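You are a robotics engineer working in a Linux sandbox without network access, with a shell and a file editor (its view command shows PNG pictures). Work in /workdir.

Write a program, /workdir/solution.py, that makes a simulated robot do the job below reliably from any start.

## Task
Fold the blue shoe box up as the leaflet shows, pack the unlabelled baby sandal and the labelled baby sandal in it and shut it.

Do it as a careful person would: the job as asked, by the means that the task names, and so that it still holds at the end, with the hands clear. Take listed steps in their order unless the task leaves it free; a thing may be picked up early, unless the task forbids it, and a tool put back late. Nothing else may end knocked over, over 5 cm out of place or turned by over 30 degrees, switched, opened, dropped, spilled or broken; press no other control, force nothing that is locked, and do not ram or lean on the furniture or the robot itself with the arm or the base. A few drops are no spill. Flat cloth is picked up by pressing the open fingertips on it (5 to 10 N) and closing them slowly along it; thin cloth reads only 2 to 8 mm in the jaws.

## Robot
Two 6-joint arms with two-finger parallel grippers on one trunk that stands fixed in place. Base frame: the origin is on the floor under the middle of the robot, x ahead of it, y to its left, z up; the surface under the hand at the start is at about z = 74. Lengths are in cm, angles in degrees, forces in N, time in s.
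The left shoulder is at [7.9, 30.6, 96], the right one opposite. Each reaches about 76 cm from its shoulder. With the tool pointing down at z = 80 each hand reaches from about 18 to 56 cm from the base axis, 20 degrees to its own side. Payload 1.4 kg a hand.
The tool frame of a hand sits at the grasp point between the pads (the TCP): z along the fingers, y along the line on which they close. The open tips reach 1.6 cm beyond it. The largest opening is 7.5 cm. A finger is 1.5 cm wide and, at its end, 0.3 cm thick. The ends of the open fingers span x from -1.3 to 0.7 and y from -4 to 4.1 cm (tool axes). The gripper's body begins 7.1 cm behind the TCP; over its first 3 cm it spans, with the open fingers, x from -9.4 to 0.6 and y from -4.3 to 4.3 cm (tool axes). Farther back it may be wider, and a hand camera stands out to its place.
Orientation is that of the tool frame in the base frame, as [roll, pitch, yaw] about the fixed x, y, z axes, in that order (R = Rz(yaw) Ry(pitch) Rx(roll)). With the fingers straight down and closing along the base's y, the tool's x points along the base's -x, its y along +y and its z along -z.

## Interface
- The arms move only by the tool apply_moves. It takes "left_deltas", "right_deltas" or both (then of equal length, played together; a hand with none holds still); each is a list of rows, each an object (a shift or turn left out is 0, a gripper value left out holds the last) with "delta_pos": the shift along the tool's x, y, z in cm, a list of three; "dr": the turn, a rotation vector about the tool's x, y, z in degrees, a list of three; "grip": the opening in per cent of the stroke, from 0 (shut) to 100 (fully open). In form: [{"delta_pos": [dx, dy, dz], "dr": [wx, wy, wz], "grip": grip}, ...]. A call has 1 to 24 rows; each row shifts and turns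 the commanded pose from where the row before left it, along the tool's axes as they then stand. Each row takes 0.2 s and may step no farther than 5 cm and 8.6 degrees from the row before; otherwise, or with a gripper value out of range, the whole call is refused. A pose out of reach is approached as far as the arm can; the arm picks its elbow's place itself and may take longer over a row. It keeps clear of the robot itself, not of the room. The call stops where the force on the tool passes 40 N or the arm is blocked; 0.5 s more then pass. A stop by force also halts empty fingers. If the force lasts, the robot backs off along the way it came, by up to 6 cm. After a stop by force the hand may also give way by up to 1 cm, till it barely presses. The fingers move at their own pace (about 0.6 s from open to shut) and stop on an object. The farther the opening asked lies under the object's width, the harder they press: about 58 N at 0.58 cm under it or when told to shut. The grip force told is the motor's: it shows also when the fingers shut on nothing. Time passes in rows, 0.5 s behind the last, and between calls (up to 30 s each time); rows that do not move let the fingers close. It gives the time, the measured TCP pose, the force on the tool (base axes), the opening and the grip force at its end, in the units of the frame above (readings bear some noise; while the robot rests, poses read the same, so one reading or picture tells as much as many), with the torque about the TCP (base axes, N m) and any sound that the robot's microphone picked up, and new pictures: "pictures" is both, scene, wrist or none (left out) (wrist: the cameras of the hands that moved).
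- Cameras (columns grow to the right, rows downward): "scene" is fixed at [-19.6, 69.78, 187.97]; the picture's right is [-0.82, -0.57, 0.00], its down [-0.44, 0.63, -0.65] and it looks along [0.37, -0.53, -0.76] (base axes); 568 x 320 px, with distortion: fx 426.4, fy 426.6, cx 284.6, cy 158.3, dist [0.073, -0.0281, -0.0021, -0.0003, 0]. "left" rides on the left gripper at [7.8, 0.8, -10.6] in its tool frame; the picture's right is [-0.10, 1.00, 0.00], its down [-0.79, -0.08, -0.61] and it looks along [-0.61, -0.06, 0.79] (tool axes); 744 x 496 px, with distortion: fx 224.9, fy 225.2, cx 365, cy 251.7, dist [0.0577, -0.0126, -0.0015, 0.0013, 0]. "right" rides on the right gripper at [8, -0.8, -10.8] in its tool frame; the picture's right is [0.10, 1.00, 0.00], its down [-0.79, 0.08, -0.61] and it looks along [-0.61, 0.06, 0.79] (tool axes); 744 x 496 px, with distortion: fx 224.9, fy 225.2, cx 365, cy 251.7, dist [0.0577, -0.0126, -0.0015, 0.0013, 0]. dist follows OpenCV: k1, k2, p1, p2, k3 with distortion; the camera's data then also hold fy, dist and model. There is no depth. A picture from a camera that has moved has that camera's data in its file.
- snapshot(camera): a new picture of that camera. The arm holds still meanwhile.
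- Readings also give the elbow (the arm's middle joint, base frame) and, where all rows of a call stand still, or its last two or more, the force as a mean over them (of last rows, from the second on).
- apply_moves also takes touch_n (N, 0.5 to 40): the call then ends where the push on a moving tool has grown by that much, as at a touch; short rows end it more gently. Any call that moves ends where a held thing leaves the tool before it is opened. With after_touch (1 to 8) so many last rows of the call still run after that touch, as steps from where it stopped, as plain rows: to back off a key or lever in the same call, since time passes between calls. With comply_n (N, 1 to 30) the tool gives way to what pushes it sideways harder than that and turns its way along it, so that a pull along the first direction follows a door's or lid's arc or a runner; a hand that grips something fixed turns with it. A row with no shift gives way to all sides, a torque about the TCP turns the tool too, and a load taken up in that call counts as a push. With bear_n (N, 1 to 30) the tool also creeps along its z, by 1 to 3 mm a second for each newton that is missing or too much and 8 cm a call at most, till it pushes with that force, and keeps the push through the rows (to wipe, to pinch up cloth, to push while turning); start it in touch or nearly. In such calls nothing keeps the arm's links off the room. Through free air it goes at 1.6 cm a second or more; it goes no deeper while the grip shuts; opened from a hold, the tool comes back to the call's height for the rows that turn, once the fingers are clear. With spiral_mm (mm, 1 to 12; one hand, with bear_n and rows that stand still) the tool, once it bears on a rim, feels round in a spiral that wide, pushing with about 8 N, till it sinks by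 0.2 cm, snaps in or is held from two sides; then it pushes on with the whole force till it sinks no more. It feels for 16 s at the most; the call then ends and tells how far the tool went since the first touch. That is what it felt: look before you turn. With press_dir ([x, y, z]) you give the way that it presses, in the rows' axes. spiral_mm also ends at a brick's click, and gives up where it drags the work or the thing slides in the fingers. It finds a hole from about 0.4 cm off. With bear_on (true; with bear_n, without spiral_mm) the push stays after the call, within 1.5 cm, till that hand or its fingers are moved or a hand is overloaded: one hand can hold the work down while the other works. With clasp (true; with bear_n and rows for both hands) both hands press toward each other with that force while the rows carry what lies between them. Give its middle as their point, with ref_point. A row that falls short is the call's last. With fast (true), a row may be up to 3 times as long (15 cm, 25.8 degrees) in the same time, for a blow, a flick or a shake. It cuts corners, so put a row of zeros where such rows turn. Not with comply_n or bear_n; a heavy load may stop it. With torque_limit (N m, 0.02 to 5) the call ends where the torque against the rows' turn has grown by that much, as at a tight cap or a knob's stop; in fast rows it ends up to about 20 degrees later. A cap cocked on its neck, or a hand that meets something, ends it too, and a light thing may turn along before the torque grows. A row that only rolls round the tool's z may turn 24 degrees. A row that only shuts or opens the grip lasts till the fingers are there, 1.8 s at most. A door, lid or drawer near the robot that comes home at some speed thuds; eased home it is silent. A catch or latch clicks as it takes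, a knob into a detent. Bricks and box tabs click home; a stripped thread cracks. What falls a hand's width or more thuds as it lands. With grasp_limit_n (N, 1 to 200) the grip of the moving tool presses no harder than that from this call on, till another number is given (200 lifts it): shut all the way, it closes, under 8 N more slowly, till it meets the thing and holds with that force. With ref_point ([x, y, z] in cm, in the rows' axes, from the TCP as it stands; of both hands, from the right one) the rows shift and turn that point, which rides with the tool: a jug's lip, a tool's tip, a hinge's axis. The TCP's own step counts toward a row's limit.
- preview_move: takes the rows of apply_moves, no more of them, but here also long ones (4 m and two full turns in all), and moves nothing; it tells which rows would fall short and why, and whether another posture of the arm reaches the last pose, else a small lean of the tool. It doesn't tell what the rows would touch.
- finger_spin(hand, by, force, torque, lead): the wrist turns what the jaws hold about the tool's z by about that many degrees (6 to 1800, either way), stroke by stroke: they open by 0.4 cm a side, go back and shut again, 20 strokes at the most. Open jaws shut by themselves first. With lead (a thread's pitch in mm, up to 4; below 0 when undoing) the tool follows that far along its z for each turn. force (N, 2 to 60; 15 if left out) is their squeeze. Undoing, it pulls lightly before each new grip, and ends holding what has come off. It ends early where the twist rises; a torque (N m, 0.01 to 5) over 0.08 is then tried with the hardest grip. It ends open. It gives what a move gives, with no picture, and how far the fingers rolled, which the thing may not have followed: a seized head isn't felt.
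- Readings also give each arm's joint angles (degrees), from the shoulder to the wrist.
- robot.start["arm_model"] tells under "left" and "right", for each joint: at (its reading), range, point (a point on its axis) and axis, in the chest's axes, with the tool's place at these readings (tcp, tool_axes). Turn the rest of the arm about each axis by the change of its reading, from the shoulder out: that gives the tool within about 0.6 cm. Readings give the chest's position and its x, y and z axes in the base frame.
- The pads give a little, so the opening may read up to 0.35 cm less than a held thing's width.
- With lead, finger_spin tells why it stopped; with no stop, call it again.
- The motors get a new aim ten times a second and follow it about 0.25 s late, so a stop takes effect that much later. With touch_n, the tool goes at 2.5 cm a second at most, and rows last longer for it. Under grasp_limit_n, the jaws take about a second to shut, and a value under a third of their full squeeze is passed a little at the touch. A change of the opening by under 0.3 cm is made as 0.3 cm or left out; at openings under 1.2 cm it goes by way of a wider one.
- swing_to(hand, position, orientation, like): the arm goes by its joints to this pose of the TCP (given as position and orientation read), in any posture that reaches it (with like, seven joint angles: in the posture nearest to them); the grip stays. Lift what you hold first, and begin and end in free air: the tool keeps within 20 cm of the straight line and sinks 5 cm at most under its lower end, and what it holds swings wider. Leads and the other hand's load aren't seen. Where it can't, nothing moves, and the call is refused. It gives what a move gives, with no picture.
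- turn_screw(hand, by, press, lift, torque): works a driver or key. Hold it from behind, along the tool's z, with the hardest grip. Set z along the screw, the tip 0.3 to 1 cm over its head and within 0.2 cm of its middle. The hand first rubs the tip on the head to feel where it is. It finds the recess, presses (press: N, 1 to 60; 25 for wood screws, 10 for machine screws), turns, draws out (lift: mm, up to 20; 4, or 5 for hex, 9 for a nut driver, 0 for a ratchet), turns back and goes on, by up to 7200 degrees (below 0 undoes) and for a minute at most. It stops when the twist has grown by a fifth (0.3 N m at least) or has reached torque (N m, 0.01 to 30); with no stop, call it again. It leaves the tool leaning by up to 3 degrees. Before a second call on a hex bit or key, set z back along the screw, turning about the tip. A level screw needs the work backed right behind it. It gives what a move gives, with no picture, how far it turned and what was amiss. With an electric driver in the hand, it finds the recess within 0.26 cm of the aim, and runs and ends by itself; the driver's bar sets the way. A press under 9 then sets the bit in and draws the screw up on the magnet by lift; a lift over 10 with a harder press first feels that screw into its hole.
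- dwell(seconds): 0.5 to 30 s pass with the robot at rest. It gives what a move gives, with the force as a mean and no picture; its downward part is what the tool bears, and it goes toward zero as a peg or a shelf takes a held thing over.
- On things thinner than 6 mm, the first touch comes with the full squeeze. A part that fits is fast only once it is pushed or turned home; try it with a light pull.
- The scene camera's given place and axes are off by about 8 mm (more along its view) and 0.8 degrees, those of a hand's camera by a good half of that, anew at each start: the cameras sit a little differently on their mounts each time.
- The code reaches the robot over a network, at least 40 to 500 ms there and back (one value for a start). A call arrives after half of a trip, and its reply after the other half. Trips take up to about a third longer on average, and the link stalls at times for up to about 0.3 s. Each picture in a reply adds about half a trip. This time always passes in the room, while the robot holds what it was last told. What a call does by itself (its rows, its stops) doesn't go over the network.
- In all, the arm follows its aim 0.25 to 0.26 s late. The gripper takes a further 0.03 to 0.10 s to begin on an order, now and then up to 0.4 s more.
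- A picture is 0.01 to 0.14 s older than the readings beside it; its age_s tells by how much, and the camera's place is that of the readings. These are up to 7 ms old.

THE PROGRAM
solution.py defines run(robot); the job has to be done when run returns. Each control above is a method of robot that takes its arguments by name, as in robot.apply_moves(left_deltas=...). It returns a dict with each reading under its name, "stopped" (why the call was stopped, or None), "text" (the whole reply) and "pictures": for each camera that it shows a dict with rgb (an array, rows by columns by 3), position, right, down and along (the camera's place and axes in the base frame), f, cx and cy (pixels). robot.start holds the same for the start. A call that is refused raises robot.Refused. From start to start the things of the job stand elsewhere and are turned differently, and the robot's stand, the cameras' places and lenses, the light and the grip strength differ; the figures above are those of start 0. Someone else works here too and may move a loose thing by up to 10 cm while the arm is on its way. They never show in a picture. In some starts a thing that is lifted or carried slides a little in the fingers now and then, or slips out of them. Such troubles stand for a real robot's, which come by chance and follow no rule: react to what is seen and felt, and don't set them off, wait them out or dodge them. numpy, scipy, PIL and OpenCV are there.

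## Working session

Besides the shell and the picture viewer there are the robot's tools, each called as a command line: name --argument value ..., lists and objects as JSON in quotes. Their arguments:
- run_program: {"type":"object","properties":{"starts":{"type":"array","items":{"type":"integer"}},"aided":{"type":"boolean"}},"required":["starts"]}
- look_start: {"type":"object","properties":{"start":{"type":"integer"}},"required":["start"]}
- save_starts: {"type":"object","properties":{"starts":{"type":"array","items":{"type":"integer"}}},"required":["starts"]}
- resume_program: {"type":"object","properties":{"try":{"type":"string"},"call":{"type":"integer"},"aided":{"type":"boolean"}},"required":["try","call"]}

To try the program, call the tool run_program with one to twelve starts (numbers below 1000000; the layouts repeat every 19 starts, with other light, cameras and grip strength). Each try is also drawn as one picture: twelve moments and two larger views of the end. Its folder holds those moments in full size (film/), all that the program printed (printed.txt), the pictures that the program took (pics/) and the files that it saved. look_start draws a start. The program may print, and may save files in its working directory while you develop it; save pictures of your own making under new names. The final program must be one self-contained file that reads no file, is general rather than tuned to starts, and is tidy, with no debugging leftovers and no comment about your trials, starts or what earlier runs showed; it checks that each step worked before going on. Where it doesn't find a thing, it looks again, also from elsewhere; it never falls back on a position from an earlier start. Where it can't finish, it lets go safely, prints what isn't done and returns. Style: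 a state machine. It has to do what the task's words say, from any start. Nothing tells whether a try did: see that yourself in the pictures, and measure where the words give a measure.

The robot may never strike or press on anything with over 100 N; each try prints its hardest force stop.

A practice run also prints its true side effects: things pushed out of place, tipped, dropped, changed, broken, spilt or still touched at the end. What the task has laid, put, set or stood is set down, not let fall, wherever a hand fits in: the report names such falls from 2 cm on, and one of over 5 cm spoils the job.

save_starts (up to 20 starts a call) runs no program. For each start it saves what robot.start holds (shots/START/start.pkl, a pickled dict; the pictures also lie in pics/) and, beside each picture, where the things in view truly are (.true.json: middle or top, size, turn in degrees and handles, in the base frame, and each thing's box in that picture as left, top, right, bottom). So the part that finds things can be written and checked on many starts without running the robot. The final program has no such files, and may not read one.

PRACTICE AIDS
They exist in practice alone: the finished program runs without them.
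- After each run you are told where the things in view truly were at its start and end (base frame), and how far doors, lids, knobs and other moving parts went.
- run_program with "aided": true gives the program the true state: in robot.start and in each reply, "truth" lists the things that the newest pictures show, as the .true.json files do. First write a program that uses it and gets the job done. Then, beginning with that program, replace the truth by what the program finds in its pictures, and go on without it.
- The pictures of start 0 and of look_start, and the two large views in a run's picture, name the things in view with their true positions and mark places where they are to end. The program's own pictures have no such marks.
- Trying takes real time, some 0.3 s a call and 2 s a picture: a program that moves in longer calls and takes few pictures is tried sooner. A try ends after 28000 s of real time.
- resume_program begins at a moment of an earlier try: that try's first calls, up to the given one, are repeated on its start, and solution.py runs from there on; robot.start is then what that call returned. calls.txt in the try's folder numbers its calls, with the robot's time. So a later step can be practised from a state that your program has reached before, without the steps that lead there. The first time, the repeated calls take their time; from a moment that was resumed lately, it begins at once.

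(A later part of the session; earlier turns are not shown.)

```bash
cd /workdir; ls; wc -l s/*.py; cat s/f_job.py
```

```text
cal.pkl
dev.py
dry.py
fm.py
h2.py
hopt.py
kc.pkl
kc.py
kc2.py
kc3.py
kc4.py
kc5.py
kin_fit.py
lg.sh
m1.py
m2.py
m3.py
mk.py
mont.py
pics
runs
s
shots
solution.py
spheres.pkl
src
start0
t.py
t2.py
t3.py
t4.py
t5.py
t6.py
tr.py
v
  155 s/a_math.py
  151 s/b_arms.py
  145 s/c_model.py
  193 s/d_fit.py
  377 s/f_job.py
   93 s/z_dev.py
 1114 total

# ---------------------------------------------------------------- the job

HOME = {hand: vec(30, 40 * side, 92) for hand, side in SIDE.items()}
WORK_PLACE = vec(39.5, -12.5, 0)
FINGER = 0.3  # thickness of a fingertip


class Hold(NamedTuple):
    """Where shut fingers press the card on the table, in the box frame."""
    hand: str
    x: float
    y: float
    heading: float
    tilt: float = 0
    lean: float = 0


class Stroke(NamedTuple):
    """A finger swings an edge up about a hinge.

    Heading across the panel, it uses its pad; heading out, the face toward the camera.
    """
    hand: str
    hinge: tuple
    edge: tuple
    heading: float
    tilt: float = 0
    lean: float = 0

    @property
    def length(self):
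        return np.linalg.norm(vec(*self.edge) - self.hinge)

    @property
    def out(self):
        return vec(*(vec(*self.edge) - self.hinge), 0) / self.length

    @property
    def side(self):
        return round(self.out @ rot_z(self.heading)[:, 1])

    def pad(self, opening=7.5):
        return TIP + vec(0.6, self.side * opening / 2, 0)

    def axes(self, back):
        """Tool axes in the box frame, with the top leaning this far back from the hinge."""
        if self.side:
            return facing(self.heading, self.tilt, self.lean - self.side * back)
        return facing(self.heading, self.tilt - back, self.lean)


class Pinch(NamedTuple):
    """Where the jaws take an upright panel from above; x and y are those on the flat blank."""
    hand: str
    panel: str
    x: float
    y: float
    heading: float
    tilt: float = 0


# For each panel: the hold and the lift that break its crease, then those that stand it up.
STANCES = {
    'near side': (Hold('left', -10.8, 1, -100, 18, 10),
                  Stroke('right', (-8.6, -4), (15.3, -4), 0, 19, 18),
                  Hold('left', 4, 4, -15, 8, -20),
                  Stroke('right', (-8.6, -4), (-15.3, -4), 90, 15)),
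    'far side': (Hold('right', 10.8, -4, -60, 0, 5),
                 Pinch('left', 'near side', -12.6, 5, -90, 26),
                 Hold('left', -3, 7, 30, 0, -20),
                 Stroke('right', (8.6, -4), (15.3, -4), 90, 15)),
    'near wing': (Hold('right', -10.4, 22, 50, 20, 10),
                  Stroke('left', (-8.2, 27), (14.2, 27), 0, 19, -18),
                  Hold('right', 4, 21, 15, 8, 20),
                  Stroke('left', (-8.2, 28), (-14.2, 28), -90, 15)),
    'far wing': (Hold('left', 10.4, 30, 60, 0, -5),
                 Pinch('right', 'near wing', -11.8, 25, 90, 29),
                 Hold('right', -3, 18, 110, 20, -20),
                 Stroke('left', (8.2, 28), (14.2, 28), -90, 15))}
EARS = (Pinch('right', 'near front ear', -12.9, -12.5, -90),
        Pinch('right', 'far front ear', 12.9, -12.5, 90),
        Pinch('right', 'far back ear', 12.9, 12.5, -90, 10),
        Pinch('right', 'near back ear', -12.9, 12.5, 90))


def landing(p, R, force):
    """Stops that come down gently on p and then press on it."""
    return ([(p + z * UP, R) for z in (6, 3.8, 2.4, 1.6, 1, 0.5, 0)]
            + [(p, R, -push * UP) for push in (2, 4, 7, 11, 16) if push < force]
            + [(p, R, -force * UP)])


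class Job:
    def __init__(self, robot):
        self.arms = Arms(robot)
        self.calibration = self.box = None

    # ------------------------------------------------------------ looking

    def view(self, hand):
        rgb, _ = self.arms.picture(hand)
        return rgb, self.calibration.camera(hand, self.arms.joints(hand))

    def survey(self):
        """Calibrates both arms on the flat blank."""
        arms, calibration = self.arms, self.calibration
        x, y, yaw = calibration.places[-1]
        blank = Box(x, y, yaw, calibration.table)
        for hand in SIDE:
            for along, height, tilt, roll in ((8, 19, 5, 0), (8, 12, 20, 60), (0, 10, 10, -60),
                                              (16, 10, 0, 10)):
                p = blank.at(0, along, height)
                away = rot_z(outward(hand, p))[:, 0]
                R = facing(outward(hand, p), tilt) @ rot_z(-roll)
                p = p + 7 * away
                while p[0] > 54 or joint_margin(inverse(hand, p - R @ TIP, R)) < 7:
                    p = p - away
                arms.travel(hand, p, R, grip=7.5, rest=2)
                calibration.add_view(hand, arms.joints(hand), arms.picture(hand)[0])
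            self.go_home(hand)
        calibration.solve()
        arms.offset = {hand: calibration.errors[hand][:6] for hand in SIDE}
        self.box = Box(*calibration.places[-1], calibration.table)

    def look(self, hand, hinges=()):
        """Updates the box's place, and the angles of these hinges, from a new picture."""
        box = self.box
        rgb, camera = self.view(hand)
        before = camera.within(box.origin, box.axes)
        swing = np.r_[np.radians(np.cross(UP, before.p)), UP] * 4
        spread = np.diag(vec(1.5, 1.5, 0.3, 0.5, 0.5, 0.1) ** 2) + np.outer(swing, swing)
        fit = Fit(rgb, before, box.angles, spread, {name: 2 for name in HINGES if box.angles[name]},
                  (20, 14, 8, 5, 3, 3))
        if fit.count < 40 or fit.error > 1.1:
            return False
        tip = self.arms.at(hand)
        local = fit.camera.p + fit.camera.R @ camera.R.T @ (tip - camera.p)
        box.yaw -= fit.change[5]
        box.origin[:2] = (tip - box.axes @ local)[:2]
        box.angles = fit.angles
        return fit

    # ------------------------------------------------------------ moving about

    def level(self, height):
        return self.box.origin[2] + height

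    def go_home(self, hand):
        self.arms.travel(hand, HOME[hand], DOWN, height=88)

    def pose(self, hand, p, heading, tilt=0, lean=0):
        """Tool axes with a heading in the box frame, tilted further where the reach needs it."""
        return within_reach(hand, p, facing(self.box.yaw + heading, tilt, lean))

    def hover(self, hand, x, y, z, heading, tilt=0, lean=0, **options):
        p = self.box.at(x, y, z)
        self.arms.travel(hand, p, self.pose(hand, p, heading, tilt, lean), height=self.level(9),
                         **options)

    def hold(self, hold, force=22):
        arms, hand = self.arms, hold.hand
        self.hover(hand, hold.x, hold.y, 9, *hold[3:], grip=0, rest=2)
        self.look(hand)
        p = self.box.at(hold.x, hold.y, CARD)
        R = self.pose(hand, p, *hold[3:])
        arms.follow(hand, landing(p, R, force), rest=2)
        self.held = hand, p, R

    def release(self):
        """Takes the free hand away, then the one that holds."""
        hand, p, R = self.held
        self.go_home(OTHER[hand])
        self.arms.follow(hand, [(p, R, -4 * UP), (p, R), (p + 2 * UP, R), (p + 5 * UP, R)])
        self.go_home(hand)

    def slide(self, goal):
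        """Drags the flat blank to a place with the fingertips of both hands."""
        arms, box = self.arms, self.box
        spots = {'left': vec(-3, 22, CARD), 'right': vec(-3, -12, CARD)}
        start = np.r_[box.origin[:2], box.yaw]

        def stop(hand, part, force=None):
            x, y, yaw = start + (goal - start) * part
            p = vec(x, y, box.origin[2]) + rot_z(yaw) @ spots[hand]
            return p, within_reach(hand, p, facing(outward(hand, p) / 2, 10), margin=14), force

        for hand in SIDE:
            p, R, _ = stop(hand, 0)
            arms.travel(hand, p + 3 * UP, R, height=self.level(9), grip=0)
        ways = {hand: stop(hand, 1)[0] - stop(hand, 0)[0] for hand in SIDE}
        pulls = {hand: 3 * way / max(np.linalg.norm(way), 1) for hand, way in ways.items()}
        parts = sweep(0, 1, 1.2 / max(*map(np.linalg.norm, ways.values()), 1))
        plan = [(0, 0, 0), (0, 3, 0), (0, 5, 0), (0, 5, 0)] + [(part, 5, 1) for part in parts]
        arms.play({hand: [arms.order(hand, TIP, *stop(hand, part, pull * pulls[hand] - press * UP))
                          for part, press, pull in plan] for hand in SIDE}, rest=2)
        for hand in SIDE:
            self.note('slid', hand)
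        lifts = {hand: (arms.at(hand), arms.axes(hand)) for hand in SIDE}
        arms.play({hand: [arms.order(hand, TIP, p, R, -3 * UP)]
                   + [arms.order(hand, TIP, p + z * UP, R) for z in (0, 1.5, 4, 8, 11)]
                   for hand, (p, R) in lifts.items()}, rest=2)
        near, far = lifts['right'][0], lifts['left'][0]
        box.yaw = bearing(far - near) - 90
        box.origin[:2] = (near - box.axes @ spots['right'])[:2]

    def place_blank(self):
        for _ in range(6):
            self.look('right')
            miss = np.r_[self.box.origin[:2], self.box.yaw] - WORK_PLACE
            if np.all(abs(miss) < (0.7, 1.2, 2)):
                return
            self.slide(WORK_PLACE)
        raise Trouble('the blank does not slide to where it can be folded')

    # ------------------------------------------------------------ folding

    def arc(self, stroke):
        """The point on the hinge, the way from it at any angle, and the tool axes at any lean."""
        box, out = self.box, self.box.axes @ stroke.out
        return (box.at(*stroke.hinge, CARD), lambda angle: vec(*cos_sin(angle)) @ [out, UP],
                lambda back: box.axes @ stroke.axes(back))

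    def look_at(self, stroke, hinges):
        hinge, way, leaning = self.arc(stroke)
        above = hinge + way(0) * (stroke.length - 2) + 11 * UP
        self.arms.travel(stroke.hand, above, within_reach(stroke.hand, above, leaning(0)),
                         height=self.level(9), grip=7.5 * abs(stroke.side), rest=2)
        self.look(stroke.hand, hinges)

    def touch_down(self, stroke, R):
        """Sets the finger on the table beside the edge; gives its depth and the force to bear."""
        arms, hand, pad = self.arms, stroke.hand, stroke.pad()
        hinge, way, _ = self.arc(stroke)
        start = hinge + way(0) * (stroke.length + 1)
        arms.travel(hand, start + 6 * UP, R, pad, grip=7.5 * abs(stroke.side))
        arms.follow(hand, landing(start, R, 6), pad, rest=2)
        sunk = (start - arms.at(hand, pad))[2]
        return UP * min(sunk, 0.9), UP * (-3.5 if sunk < 0.9 else 0)

    def pry(self, stroke, push, top=37):
        """Carries an edge up on a finger by friction and back; tells whether it stayed on."""
        arms, hand, pad, length = self.arms, stroke.hand, stroke.pad(), stroke.length
        hinge, way, leaning = self.arc(stroke)
        depth, bear = self.touch_down(stroke, leaning(0))

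        def stop(angle, force, gap=0, bear=0):
            return (hinge - depth + way(angle) * (length + gap), leaning(-angle / 5),
                    bear - way(angle) * force)

        arms.follow(hand, [stop(0, force, gap, bear) for gap, force in
                           ((1, 0), (0.4, 1.5), (0, 3), (0, 4.5), (0, 4.5), (0, push))], pad, rest=1)
        self.note('pushed %.2f' % depth[2], hand, pad)
        for angles in ((0, 1, 2, 4, 6, 9), sweep(12, top, 3)):
            arms.follow(hand, [stop(a, push) for a in angles], pad)
            self.note('pried', hand, pad)
            carried = np.linalg.norm(arms.at(hand, pad) + depth - hinge) > length - 2.5
            if not carried:
                arms.follow(hand, [stop(angles[-1], 0)], pad)
                break
        else:
            arms.wait(2)
            arms.follow(hand, [stop(a, push * (0.5 + a / top / 2)) for a in sweep(top - 3, 4, 4)]
                        + [stop(3, 1.5), stop(3, 0, 1.5)], pad)
        arms.line(hand, arms.at(hand) + 8 * UP, leaning(0))
        return carried

    def grasp(self, pinch, angles, flat='base'):
        """Place and axes of the tool on the pinched panel at these hinge angles."""
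        box, name = self.box, pinch.panel
        upright = {name: 0, PANELS[name].parent: 90} if 'ear' in name.split() else {name: 90}
        held = box.on_panel(name, 0, 0, upright)[1].T @ box.axes @ facing(*pinch[4:])
        p, R = box.on_panel(name, pinch.x, pinch.y, angles, flat)
        return p, R @ held

    def swing_by(self, pinch, states, flat='base', back=0):
        """Pinches a panel, takes the hinges through the states and back to one of them."""
        arms, hand = self.arms, pinch.hand
        poses = [self.grasp(pinch, state, flat) for state in states]
        R = poses[0][1]
        above = poses[0][0] + 8 * UP
        arms.travel(hand, above, within_reach(hand, above, R), height=self.level(10), grip=5, rest=2)
        self.look(hand, [pinch.panel])
        poses = [self.grasp(pinch, state, flat) for state in states]
        p = self.grasp(pinch, {})[0]
        arms.follow(hand, [(p + z * UP, within_reach(hand, p + z * UP, R, margin=3))
                           for z in (6, 4, 2, 0)], rest=1)
        arms.follow(hand, poses[:1], grip=0, rest=3)
        self.note('pinched', hand)
        arms.follow(hand, poses)
        arms.wait(4)
        self.note('swung', hand)
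        arms.follow(hand, poses[back:][::-1])
        p, R = poses[back]
        arms.follow(hand, [(p + z * UP, within_reach(hand, p + z * UP, R, margin=3))
                           for z in (0, 0, 0, 2, 4, 7)], grip=4)

    def break_crease(self, name, hold, lift):
        """Holds a panel down and lifts the rest of the blank, so that the panel stays ajar."""
        for attempt in range(6):
            self.hold(hold)
            if isinstance(lift, Pinch):
                self.swing_by(lift, [{name: a, lift.panel: 85 - a * 0.66} for a in sweep(0, 44, 4)],
                              flat=name)
                carried = True
            else:
                self.look_at(lift, [])
                carried = self.pry(lift, 5 + attempt % 3)
            self.release()
            self.note('broken')
            if carried:
                return
        raise Trouble('the %s cannot be lifted off the table' % name)

    def crease(self, stroke, first):
        """Gets under a panel that is ajar and folds it far over, so that it stays upright."""
        arms, hand, length = self.arms, stroke.hand, stroke.length
        hinge, way, leaning = self.arc(stroke)
        R = leaning(5)
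        depth, _ = self.touch_down(stroke, R)

        def place(angle):
            if angle > 90:
                return hinge + way(angle) * (length - 2.2)
            return hinge - depth + way(angle) * length - UP * min(2.2, angle / 22 + 0.6)

        def stop(angle):
            if angle > 90:
                return place(angle), R, way(angle + 90) * 3.5
            return place(angle), R, -way(0) * np.interp(angle, (9, 18, 40, 70), (3, 6.5, 6.5, 3.5))

        middle = max(first + 10, 55)
        arms.follow(hand, [(place(9) + way(0) * 1.2, R), (place(first) + way(0) * 0.5, R)]
                    + [stop(a) for a in sweep(first, middle, 5)], stroke.pad())
        self.note('half', hand, stroke.pad())
        pad = stroke.pad(3)
        arms.follow(hand, [stop(a) for a in sweep(middle + 5, 140, 9)], pad, grip=3)
        arms.wait(4)
        self.note('creased', hand, pad)
        arms.follow(hand, [(place(a), R) for a in (125, 110, 95, 80, 66)]
                    + [(place(66) + UP * z, R) for z in (2, 5)], pad)

    def stand_up(self, name, hold, stroke):
        """Folds a panel that is ajar till it stays upright."""
        self.hold(hold)
        self.look_at(stroke, [name])
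        for _ in range(4):
            self.crease(stroke, max(self.box.angles[name], 9))
            self.look_at(stroke, [name])
            if self.box.angles[name] > 68:
                self.release()
                return
        raise Trouble('the %s does not stay up' % name)

    def fold_panel(self, name):
        self.break_crease(name, *STANCES[name][:2])
        self.save('ajar_' + name.replace(' ', '_'))
        self.stand_up(name, *STANCES[name][2:])
        self.save('up_' + name.replace(' ', '_'))

    def turn_ear(self, pinch):
        """Turns an ear far in about its upright hinge, so that it stays in."""
        name, side = pinch.panel, PANELS[pinch.panel].parent
        for _ in range(4):
            turns = sweep(max(self.box.angles[name], 15), 138, 6)
            self.swing_by(pinch, [{name: a, side: np.interp(a, (15, 50), (88 + pinch.tilt, 88))}
                                  for a in turns], back=abs(turns - 84).argmin())
            self.look(pinch.hand, [name])
            if self.box.angles[name] > 65:
                return
        raise Trouble('the %s does not stay in' % name)

    def fold_ears(self):
        self.hold(Hold('left', 0, 27, -15, 10, -20), 12)
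        for pinch in EARS:
            self.turn_ear(pinch)
        self.release()
```

```bash
cd /workdir; cat s/a_math.py s/b_arms.py; cat s/z_dev.py; cat mk.py m1.py
```

```text
"""Folds the blue shoe box up, packs the two baby sandals in it and shuts it.

Lengths are in cm, angles in degrees, forces in N. The box frame lies in the middle of
the base, with y toward the lid and x toward the side that is farther from the robot.
"""
from typing import NamedTuple

import cv2
import numpy as np
from scipy.optimize import least_squares
from scipy.spatial.transform import Rotation


class Trouble(Exception):
    """A step did not work."""


# ---------------------------------------------------------------- vectors and turns

def vec(*parts):
    return np.array(parts, float)


def unit(v):
    return np.asarray(v, float) / np.linalg.norm(v)


def cos_sin(angle):
    return np.cos(np.radians(angle)), np.sin(np.radians(angle))


def rot_x(angle):
    c, s = cos_sin(angle)
    return np.array([[1, 0, 0], [0, c, -s], [0, s, c]])


def rot_y(angle):
    c, s = cos_sin(angle)
    return np.array([[c, 0, s], [0, 1, 0], [-s, 0, c]])


def rot_z(angle):
    c, s = cos_sin(angle)
    return np.array([[c, -s, 0], [s, c, 0], [0, 0, 1]])


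def from_rotvec(turn):
    return cv2.Rodrigues(np.radians(turn))[0]


def to_rotvec(R):
    return np.degrees(Rotation.from_matrix(R).as_rotvec())


def bearing(v):
    return np.degrees(np.arctan2(v[1], v[0]))


def wrap(angle, period=360):
    return (angle + period / 2) % period - period / 2


def sweep(first, last, step):
    """Evenly spaced values from first to last, at most one step apart."""
    return np.linspace(first, last, int(abs(last - first) / step) + 2)


UP = vec(0, 0, 1)
DOWN = np.diag([-1.0, 1.0, -1.0])


def facing(heading, tilt=0, lean=0):
    """Tool pointing down with its body toward the heading and its camera opposite.

    A tilt takes the fingertips toward the heading, a lean to the left of it.
    """
    return rot_z(heading) @ rot_y(-tilt) @ rot_x(lean) @ DOWN


# ---------------------------------------------------------------- arm kinematics

SIDE = {'left': 1, 'right': -1}
OTHER = {'left': 'right', 'right': 'left'}
UPPER_ARM, FOREARM, WRIST_LINK = 26.4, vec(24.5, 0, 6), 7.4
FOREARM_RISE = np.degrees(np.arctan2(FOREARM[2], FOREARM[0]))
WRIST_TO_TCP = vec(4.4, 0, 16.63)
JOINT_MIN = vec(-148, -88, FOREARM_RISE + 12, -88, -88, -118)
JOINT_MAX = vec(148, 118, 175, 88, 88, 118)
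JOINT_STIFFNESS = vec(80, 80, 80, 10, 10, 10)  # N m per radian
TIP = vec(0, 0, 1.6)


def shoulder(hand):
    return vec(6, 30 * SIDE[hand], 96)


def forward(hand, q):
    """TCP position and tool axes at the joint angles q."""
    R = rot_z(q[0])
    p = shoulder(hand) + 2 * R[:, 0]
    R = R @ rot_y(q[1])
    p = p + UPPER_ARM * R[:, 2]
    R = R @ rot_y(q[2] - 90)
    p = p + R @ FOREARM
    R = R @ rot_y(q[3] - 90)
    p = p - WRIST_LINK * R[:, 2]
    R = R @ rot_x(q[4]) @ rot_z(q[5]) @ DOWN
    return p + R @ WRIST_TO_TCP, R


def inverse(hand, p, R):
    """Joint angles for a TCP pose; a pose out of reach gives a straight elbow."""
    wrist = p - R @ WRIST_TO_TCP - shoulder(hand)
    swing = bearing(wrist)
    M = rot_z(-swing) @ R @ DOWN
    pitch = bearing((M[2, 2], M[0, 2]))
    c, s = cos_sin(pitch)
    out, up = np.hypot(*wrist[:2]) - 2 + WRIST_LINK * s, wrist[2] + WRIST_LINK * c
    fore = np.linalg.norm(FOREARM)
    cosine = (out ** 2 + up ** 2 - UPPER_ARM ** 2 - fore ** 2) / (2 * UPPER_ARM * fore)
    bend = np.degrees(np.arccos(np.clip(cosine, -1, 1)))
    c, s = cos_sin(bend)
    lift = bearing((up, out)) - bearing((UPPER_ARM + fore * c, fore * s))
    elbow = bend + FOREARM_RISE
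    return vec(swing, lift, elbow, pitch + 180 - lift - elbow,
               np.degrees(np.arcsin(np.clip(-M[1, 2], -1, 1))), bearing((M[1, 1], M[1, 0])))


def joint_margin(q):
    return min((q - JOINT_MIN).min(), (JOINT_MAX - q).min())


def joint_give(hand, q, point, force):
    """How far the soft joints yield when this tool point exerts the force."""
    def place(angles):
        p, R = forward(hand, angles)
        return (p + R @ point) / 100
    jacobian = np.array([place(q + 1e-3 * e) - place(q) for e in np.eye(6)]) / np.radians(1e-3)
    return np.degrees(jacobian @ force / JOINT_STIFFNESS)


def within_reach(hand, p, R, point=TIP, margin=8):
    """The tool axes, tilted away from the shoulder as far as the arm needs to get there."""
    axis = unit(np.cross(p - shoulder(hand), UP))
    for tilt in range(0, 50, 2):
        tilted = from_rotvec(axis * tilt) @ R
        if inverse(hand, p - tilted @ point, tilted)[2] > JOINT_MIN[2] + margin:
            break
    return tilted


def outward(hand, p):
    """The heading that needs no roll of the wrist at p."""
    return bearing(p - shoulder(hand))


# ---------------------------------------------------------------- moving the arms

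FLIP = np.diag([1.0, -1.0, 1.0])


def read_pose(reply, hand):
    turn = Rotation.from_euler('xyz', reply[hand + '_orientation'], degrees=True)
    return vec(*reply[hand + '_position']), turn.as_matrix()


def euler(R):
    return Rotation.from_matrix(R).as_euler('xyz', degrees=True).tolist()


def blend(a, b, part):
    """The pose that lies this part of the way from a to b."""
    return a[0] + (b[0] - a[0]) * part, a[1] @ from_rotvec(to_rotvec(a[1].T @ b[1]) * part)


def rows_between(a, b, step=4.8, turn=8.4):
    return int(max(np.linalg.norm(b[0] - a[0]) / step,
                   np.linalg.norm(to_rotvec(a[1].T @ b[1])) / turn)) + 1


class Arms:
    """Moves the hands in true poses, which differ from the readings by joint offsets.

    With `mirrored` set, left and right change places in all that goes in or out.
    """

    def __init__(self, robot):
        self.robot, self.mirrored = robot, False
        self.offset = {hand: np.zeros(6) for hand in SIDE}
        self.shift = {hand: np.zeros(3) for hand in SIDE}
        self.take(robot.start)
        self.sent = dict(self.read)

    def real(self, hand):
        return OTHER[hand] if self.mirrored else hand

    def reflect(self, pose):
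        return (FLIP @ pose[0], FLIP @ pose[1] @ FLIP) if self.mirrored else pose

    def take(self, reply):
        self.reply = reply
        self.read = {h: self.reflect(read_pose(reply, self.real(h))) for h in SIDE}
        self.width = {h: reply[self.real(h) + '_width'] for h in SIDE}

    def joints(self, hand):
        return inverse(hand, *self.read[hand])

    def true_pose(self, hand, pose):
        p, R = forward(hand, inverse(hand, *pose) + self.offset[hand])
        return p + self.shift[hand], R

    def at(self, hand, point=TIP):
        p, R = self.true_pose(hand, self.read[hand])
        return p + R @ point

    def axes(self, hand):
        return self.true_pose(hand, self.read[hand])[1]

    def order(self, hand, point, p, R, force=None):
        """The pose to ask for so that the tool point rests at p and exerts the force."""
        q = inverse(hand, p - R @ point - self.shift[hand], R)
        if force is not None:
            q = q + joint_give(hand, q, point, force)
        q = q - self.offset[hand]
        if joint_margin(q) < 0:
            raise Trouble('the %s hand cannot reach %s' % (self.real(hand), p.round()))
        return forward(hand, q)

    def swing(self, hand, p, R):
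        pose = self.order(hand, TIP, p, R)
        p, R = self.reflect(pose)
        self.take(self.robot.swing_to(hand=self.real(hand), position=p.tolist(),
                                      orientation=euler(R)))
        self.sent[hand] = pose

    def play(self, paths, grip=None, rest=0, **options):
        """Sends the hands through equally long lists of poses; grip is an opening in cm."""
        poses = {hand: [self.sent[hand]] for hand in paths}
        for goals in zip(*paths.values()):
            legs = {hand: (poses[hand][-1], goal) for hand, goal in zip(paths, goals)}
            count = max(rows_between(*leg) for leg in legs.values())
            for hand, leg in legs.items():
                poses[hand] += [blend(*leg, (i + 1) / count) for i in range(count)]
        rows = {}
        for hand, chain in poses.items():
            chain = [self.reflect(pose) for pose in chain + chain[-1:] * rest]
            steps = [{'delta_pos': (a[1].T @ (b[0] - a[0])).tolist(),
                      'dr': to_rotvec(a[1].T @ b[1]).tolist()} for a, b in zip(chain, chain[1:])]
            if grip is not None:
                steps[0]['grip'] = min(grip / 7.5, 1) * 100
            rows[self.real(hand) + '_deltas'] = steps
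        for i in range(0, len(steps), 24):
            self.take(self.robot.apply_moves(**{k: v[i:i + 24] for k, v in rows.items()},
                                             **options))
            if self.reply['stopped'] or any('reach' in key for key in self.reply):
                self.sent.update({hand: self.read[hand] for hand in paths})
                return False
        self.sent.update({hand: chain[-1] for hand, chain in poses.items()})
        return True

    def follow(self, hand, stops, point=TIP, **options):
        """Takes a tool point through stops of (place, axes) or (place, axes, force)."""
        return self.play({hand: [self.order(hand, point, *stop) for stop in stops]}, **options)

    def line(self, hand, p, R, point=TIP, force=None, step=3.0, **options):
        start, goal = self.sent[hand], self.order(hand, point, p, R, force)
        count = rows_between(start, goal, step, 7)
        return self.play({hand: [blend(start, goal, (i + 1) / count) for i in range(count)]},
                         **options)

    def travel(self, hand, p, R, point=TIP, height=0, **options):
        """Goes to p by the joints, with the fingertips at least this high on the way."""
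        start, goal = self.sent[hand], self.order(hand, point, p, R)
        marks = [inverse(hand, *start)]
        for pose in (start, goal):
            tip = pose[0] + pose[1] @ TIP
            if tip[2] < height:
                tip[2] = height
                lifted = within_reach(hand, tip, pose[1], margin=2)
                marks.append(inverse(hand, tip - lifted @ TIP, lifted))
        marks.append(inverse(hand, *goal))
        path = []
        for a, b in zip(marks, marks[1:]):
            count = max(rows_between(forward(hand, a), forward(hand, b), 4.3, 7.5),
                        int(abs(b - a).max() / 8) + 1)
            path += [forward(hand, a + (b - a) * (i + 1) / count) for i in range(count)]
        return self.play({hand: path}, **options)

    def jaws(self, hand, opening, **options):
        return self.play({hand: [self.sent[hand]]}, grip=opening, rest=2, **options)

    def wait(self, seconds):
        self.take(self.robot.dwell(seconds=seconds))

    def picture(self, name):
        """A new picture of a hand's camera or of the scene, with its camera."""
        real = self.real(name) if name in SIDE else name
        shot = self.robot.snapshot(camera=real)['pictures'][real]
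        return self.seen(shot)

    def seen(self, shot):
        camera = Camera.of(shot)
        if self.mirrored:
            return np.ascontiguousarray(shot['rgb'][:, ::-1]), camera.mirrored()
        return shot['rgb'], camera


# ---------------------------------------------------------------- development only
import pickle, base64, sys, traceback
np.set_printoptions(precision=1, suppress=True, linewidth=170)
_LOG = open('log.txt', 'w')
def log(*a):
    _LOG.write(' '.join(str(x) for x in a) + '\n'); _LOG.flush()
def fmt(v): return '(' + ' '.join('%.1f' % x for x in v) + ')'
def short(k): return ''.join(w[0] for w in k.split()).upper() if k not in ('far wing', 'flap') else {'far wing': 'FWi', 'flap': 'FL'}[k]
def fang(A): return ' '.join('%s=%.0f' % (short(k), v) for k, v in A.items() if abs(v) > 1.9)
class Spy:
    def __init__(s, robot):
        s.r = robot; s.start = robot.start; s.Refused = robot.Refused; s.things = {}; s.n = 0; s.pics = 0; s.absorb(robot.start)
    def absorb(s, r):
        s.last = r
        for t in r.get('truth', []): s.things[t['name']] = t
        if r.get('stopped') or any('reach' in k for k in r): log('!! STOP', r['time'], r['stopped'], [str(r[k])[-120:] for k in r if 'reach' in k]); s.stops = getattr(s, '__dict__').get('stops', 0) + 1
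        if s.__dict__.get('stops', 0) > 3: raise RuntimeError('too many stops')
        for k in r:
            if 'sound' in k or 'heard' in k: log('!! SOUND', r['time'], k, r[k])
        return r
    def __getattr__(s, name):
        def call(**k):
            s.n += 1
            return s.absorb(getattr(s.r, name)(**k))
        return call
class Dev(Job):
    use_truth = True
    def true_angles(s):
        A = {}
        for n, t in s.arms.robot.things.items():
            if 'now' in t and 'shoe box' in n:
                n = n.replace('blue shoe box ', '').replace('lid ', '')
                a, b = ('far', 'near') if s.arms.mirrored else ('near', 'far')
                A[n.replace('left', a).replace('right', b)] = t['now']
        return A
    def true_box(s):
        b = s.arms.robot.things.get('blue shoe box')
        if b is None: return None
        x, y, z = b['centre']
        return vec(x, -y, wrap(180 - b['yaw']), b['tilt']) if s.arms.mirrored else vec(x, y, b['yaw'], b['tilt'])
    def note(s, tag, hand=None, point=TIP):
        a = s.arms; t = s.true_box(); o = ['##', tag, a.reply['time']]
        if hand:
            p, R = a.true_pose(hand, a.sent[hand])
            o += ['tip', fmt(s.box.local(a.at(hand, point))), 'lag', fmt(s.box.axes.T @ (p + R @ point - a.at(hand, point))), 'w', a.width[hand]]
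        log(*o, '' if t is None else fmt(t), fang(s.true_angles()))
    def view(s, hand):
        rgb, camera = Job.view(s, hand)
        if not DRY:
            s.k = getattr(s, 'k', 0) + 1
            pickle.dump(dict(hand=hand, rgb=rgb, cam=camera.__dict__, box=s.box and dict(s.box.__dict__), true=s.true_box(), angles=s.true_angles(), things=s.arms.robot.things,
                             pose={h: (s.arms.at(h, 0 * TIP), s.arms.axes(h), s.arms.width[h]) for h in SIDE}, hinges=getattr(s, 'asked', ()), time=s.arms.reply['time']), open('view%03d.pkl' % s.k, 'wb'))
        return rgb, camera
    def look(s, hand, hinges=()):
        s.asked = hinges
        if DRY:
            for n in hinges: s.box.angles[n] = DRY(s, n)
            return True
        if s.use_truth:
            s.arms.picture('scene') if s.scene else None
            s.box.angles.update({k: v if abs(v) > 1 else 0 for k, v in s.true_angles().items()})
        fit = Job.look(s, hand, hinges); t = s.true_box(); T = s.true_angles()
        log('look', s.k, hand[0], s.arms.reply['time'], fit and (int(fit.count), round(float(fit.error), 2)), 'off', fit and fmt(fit.change[2:5]), 'box', fmt([*s.box.origin[:2], s.box.yaw]), '' if t is None else 'err ' + fmt(np.r_[s.box.origin[:2], s.box.yaw] - t[:3]),
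            fang({k: v for k, v in s.box.angles.items() if k in hinges}), '| dA', fang({k: s.box.angles[k] - T[k] for k in T}))
        if s.use_truth: s.box.angles.update({k: v if abs(v) > 1 else 0 for k, v in T.items()})
        return fit
    scene = False
    def save(s, name):
        if DRY: return
        c = dict(s.calibration.__dict__, brightest=None, views=None, mounts={h: m.__dict__ for h, m in s.calibration.mounts.items()})
        rest = {k: v for k, v in s.__dict__.items() if k not in ('arms', 'calibration', 'box')}
        pickle.dump(dict(arms={k: v for k, v in s.arms.__dict__.items() if k in ('mirrored', 'offset', 'shift', 'sent')}, cal=c, box=s.box.__dict__, rest=rest, things=s.arms.robot.things, time=s.arms.reply['time']), open(name + '.ck', 'wb'))
        log('CHECKPOINT', name, s.arms.reply['time'])
    def load(s, d):
        s.arms.__dict__.update(d['arms']); s.arms.take(s.arms.robot.start); s.__dict__.update(d['rest'])
        s.arms.robot.things = {**d['things'], **s.arms.robot.things}
        s.calibration = Calibration.__new__(Calibration); s.calibration.__dict__.update(d['cal'])
        s.calibration.mounts = {h: Camera(**m) for h, m in d['cal']['mounts'].items()}
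        s.box = Box(0, 0, 0, 74); s.box.__dict__.update(d['box'])
    def truth_start(s):
        s.calibration = Calibration(s.arms); s.calibration.places.append(s.true_box()[:3])
        for h in SIDE: s.arms.swing(h, HOME[h], DOWN)
        if DRY: s.box = Box(*s.true_box()[:3], 74); return
        s.survey(); log('calib', len(s.calibration.views), s.calibration.errors, s.calibration.table, s.calibration.places)
DRY = None
def run(robot):
    j = Dev(Spy(robot)); globals()['JOB'] = j
    if STATE: j.load(pickle.loads(base64.b64decode(STATE)))
    try: main(j)
    except Exception:
        log('!! EXC', traceback.format_exc()[-600:])
        if DRY: raise
import sys,base64,pickle,glob,re
# mk.py 'python body of main(j)' [run checkpoint]
body=sys.argv[1]; state='None'
if body.endswith('.py'): body=open(body).read()
else: body='def main(j):\n'+''.join('    '+l+'\n' for l in body.split('\n'))
if len(sys.argv)>2:
    run,name=sys.argv[2:4]; run=glob.glob(f'runs/{run}*')[0]; b=open(f'{run}/{name}.ck','rb').read(); state=repr(base64.b64encode(b).decode()); t=pickle.loads(b)['time']
    print(run,[l.strip() for l in open(f'{run}/calls.txt') if abs(float(l.split()[1])-t)<0.06])
open('solution.py','w').write(''.join(open(f).read() for f in sorted(glob.glob('s/[a-z]_*.py')))+f'STATE={state}\n'+body)
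def main(j):
    for h in SIDE: j.go_home(h)
    for n in ('near side', 'far side'): j.fold_panel(n)
    j.fold_ears(); j.save('ears')
    for n in ('near wing', 'far wing'): j.fold_panel(n)
```

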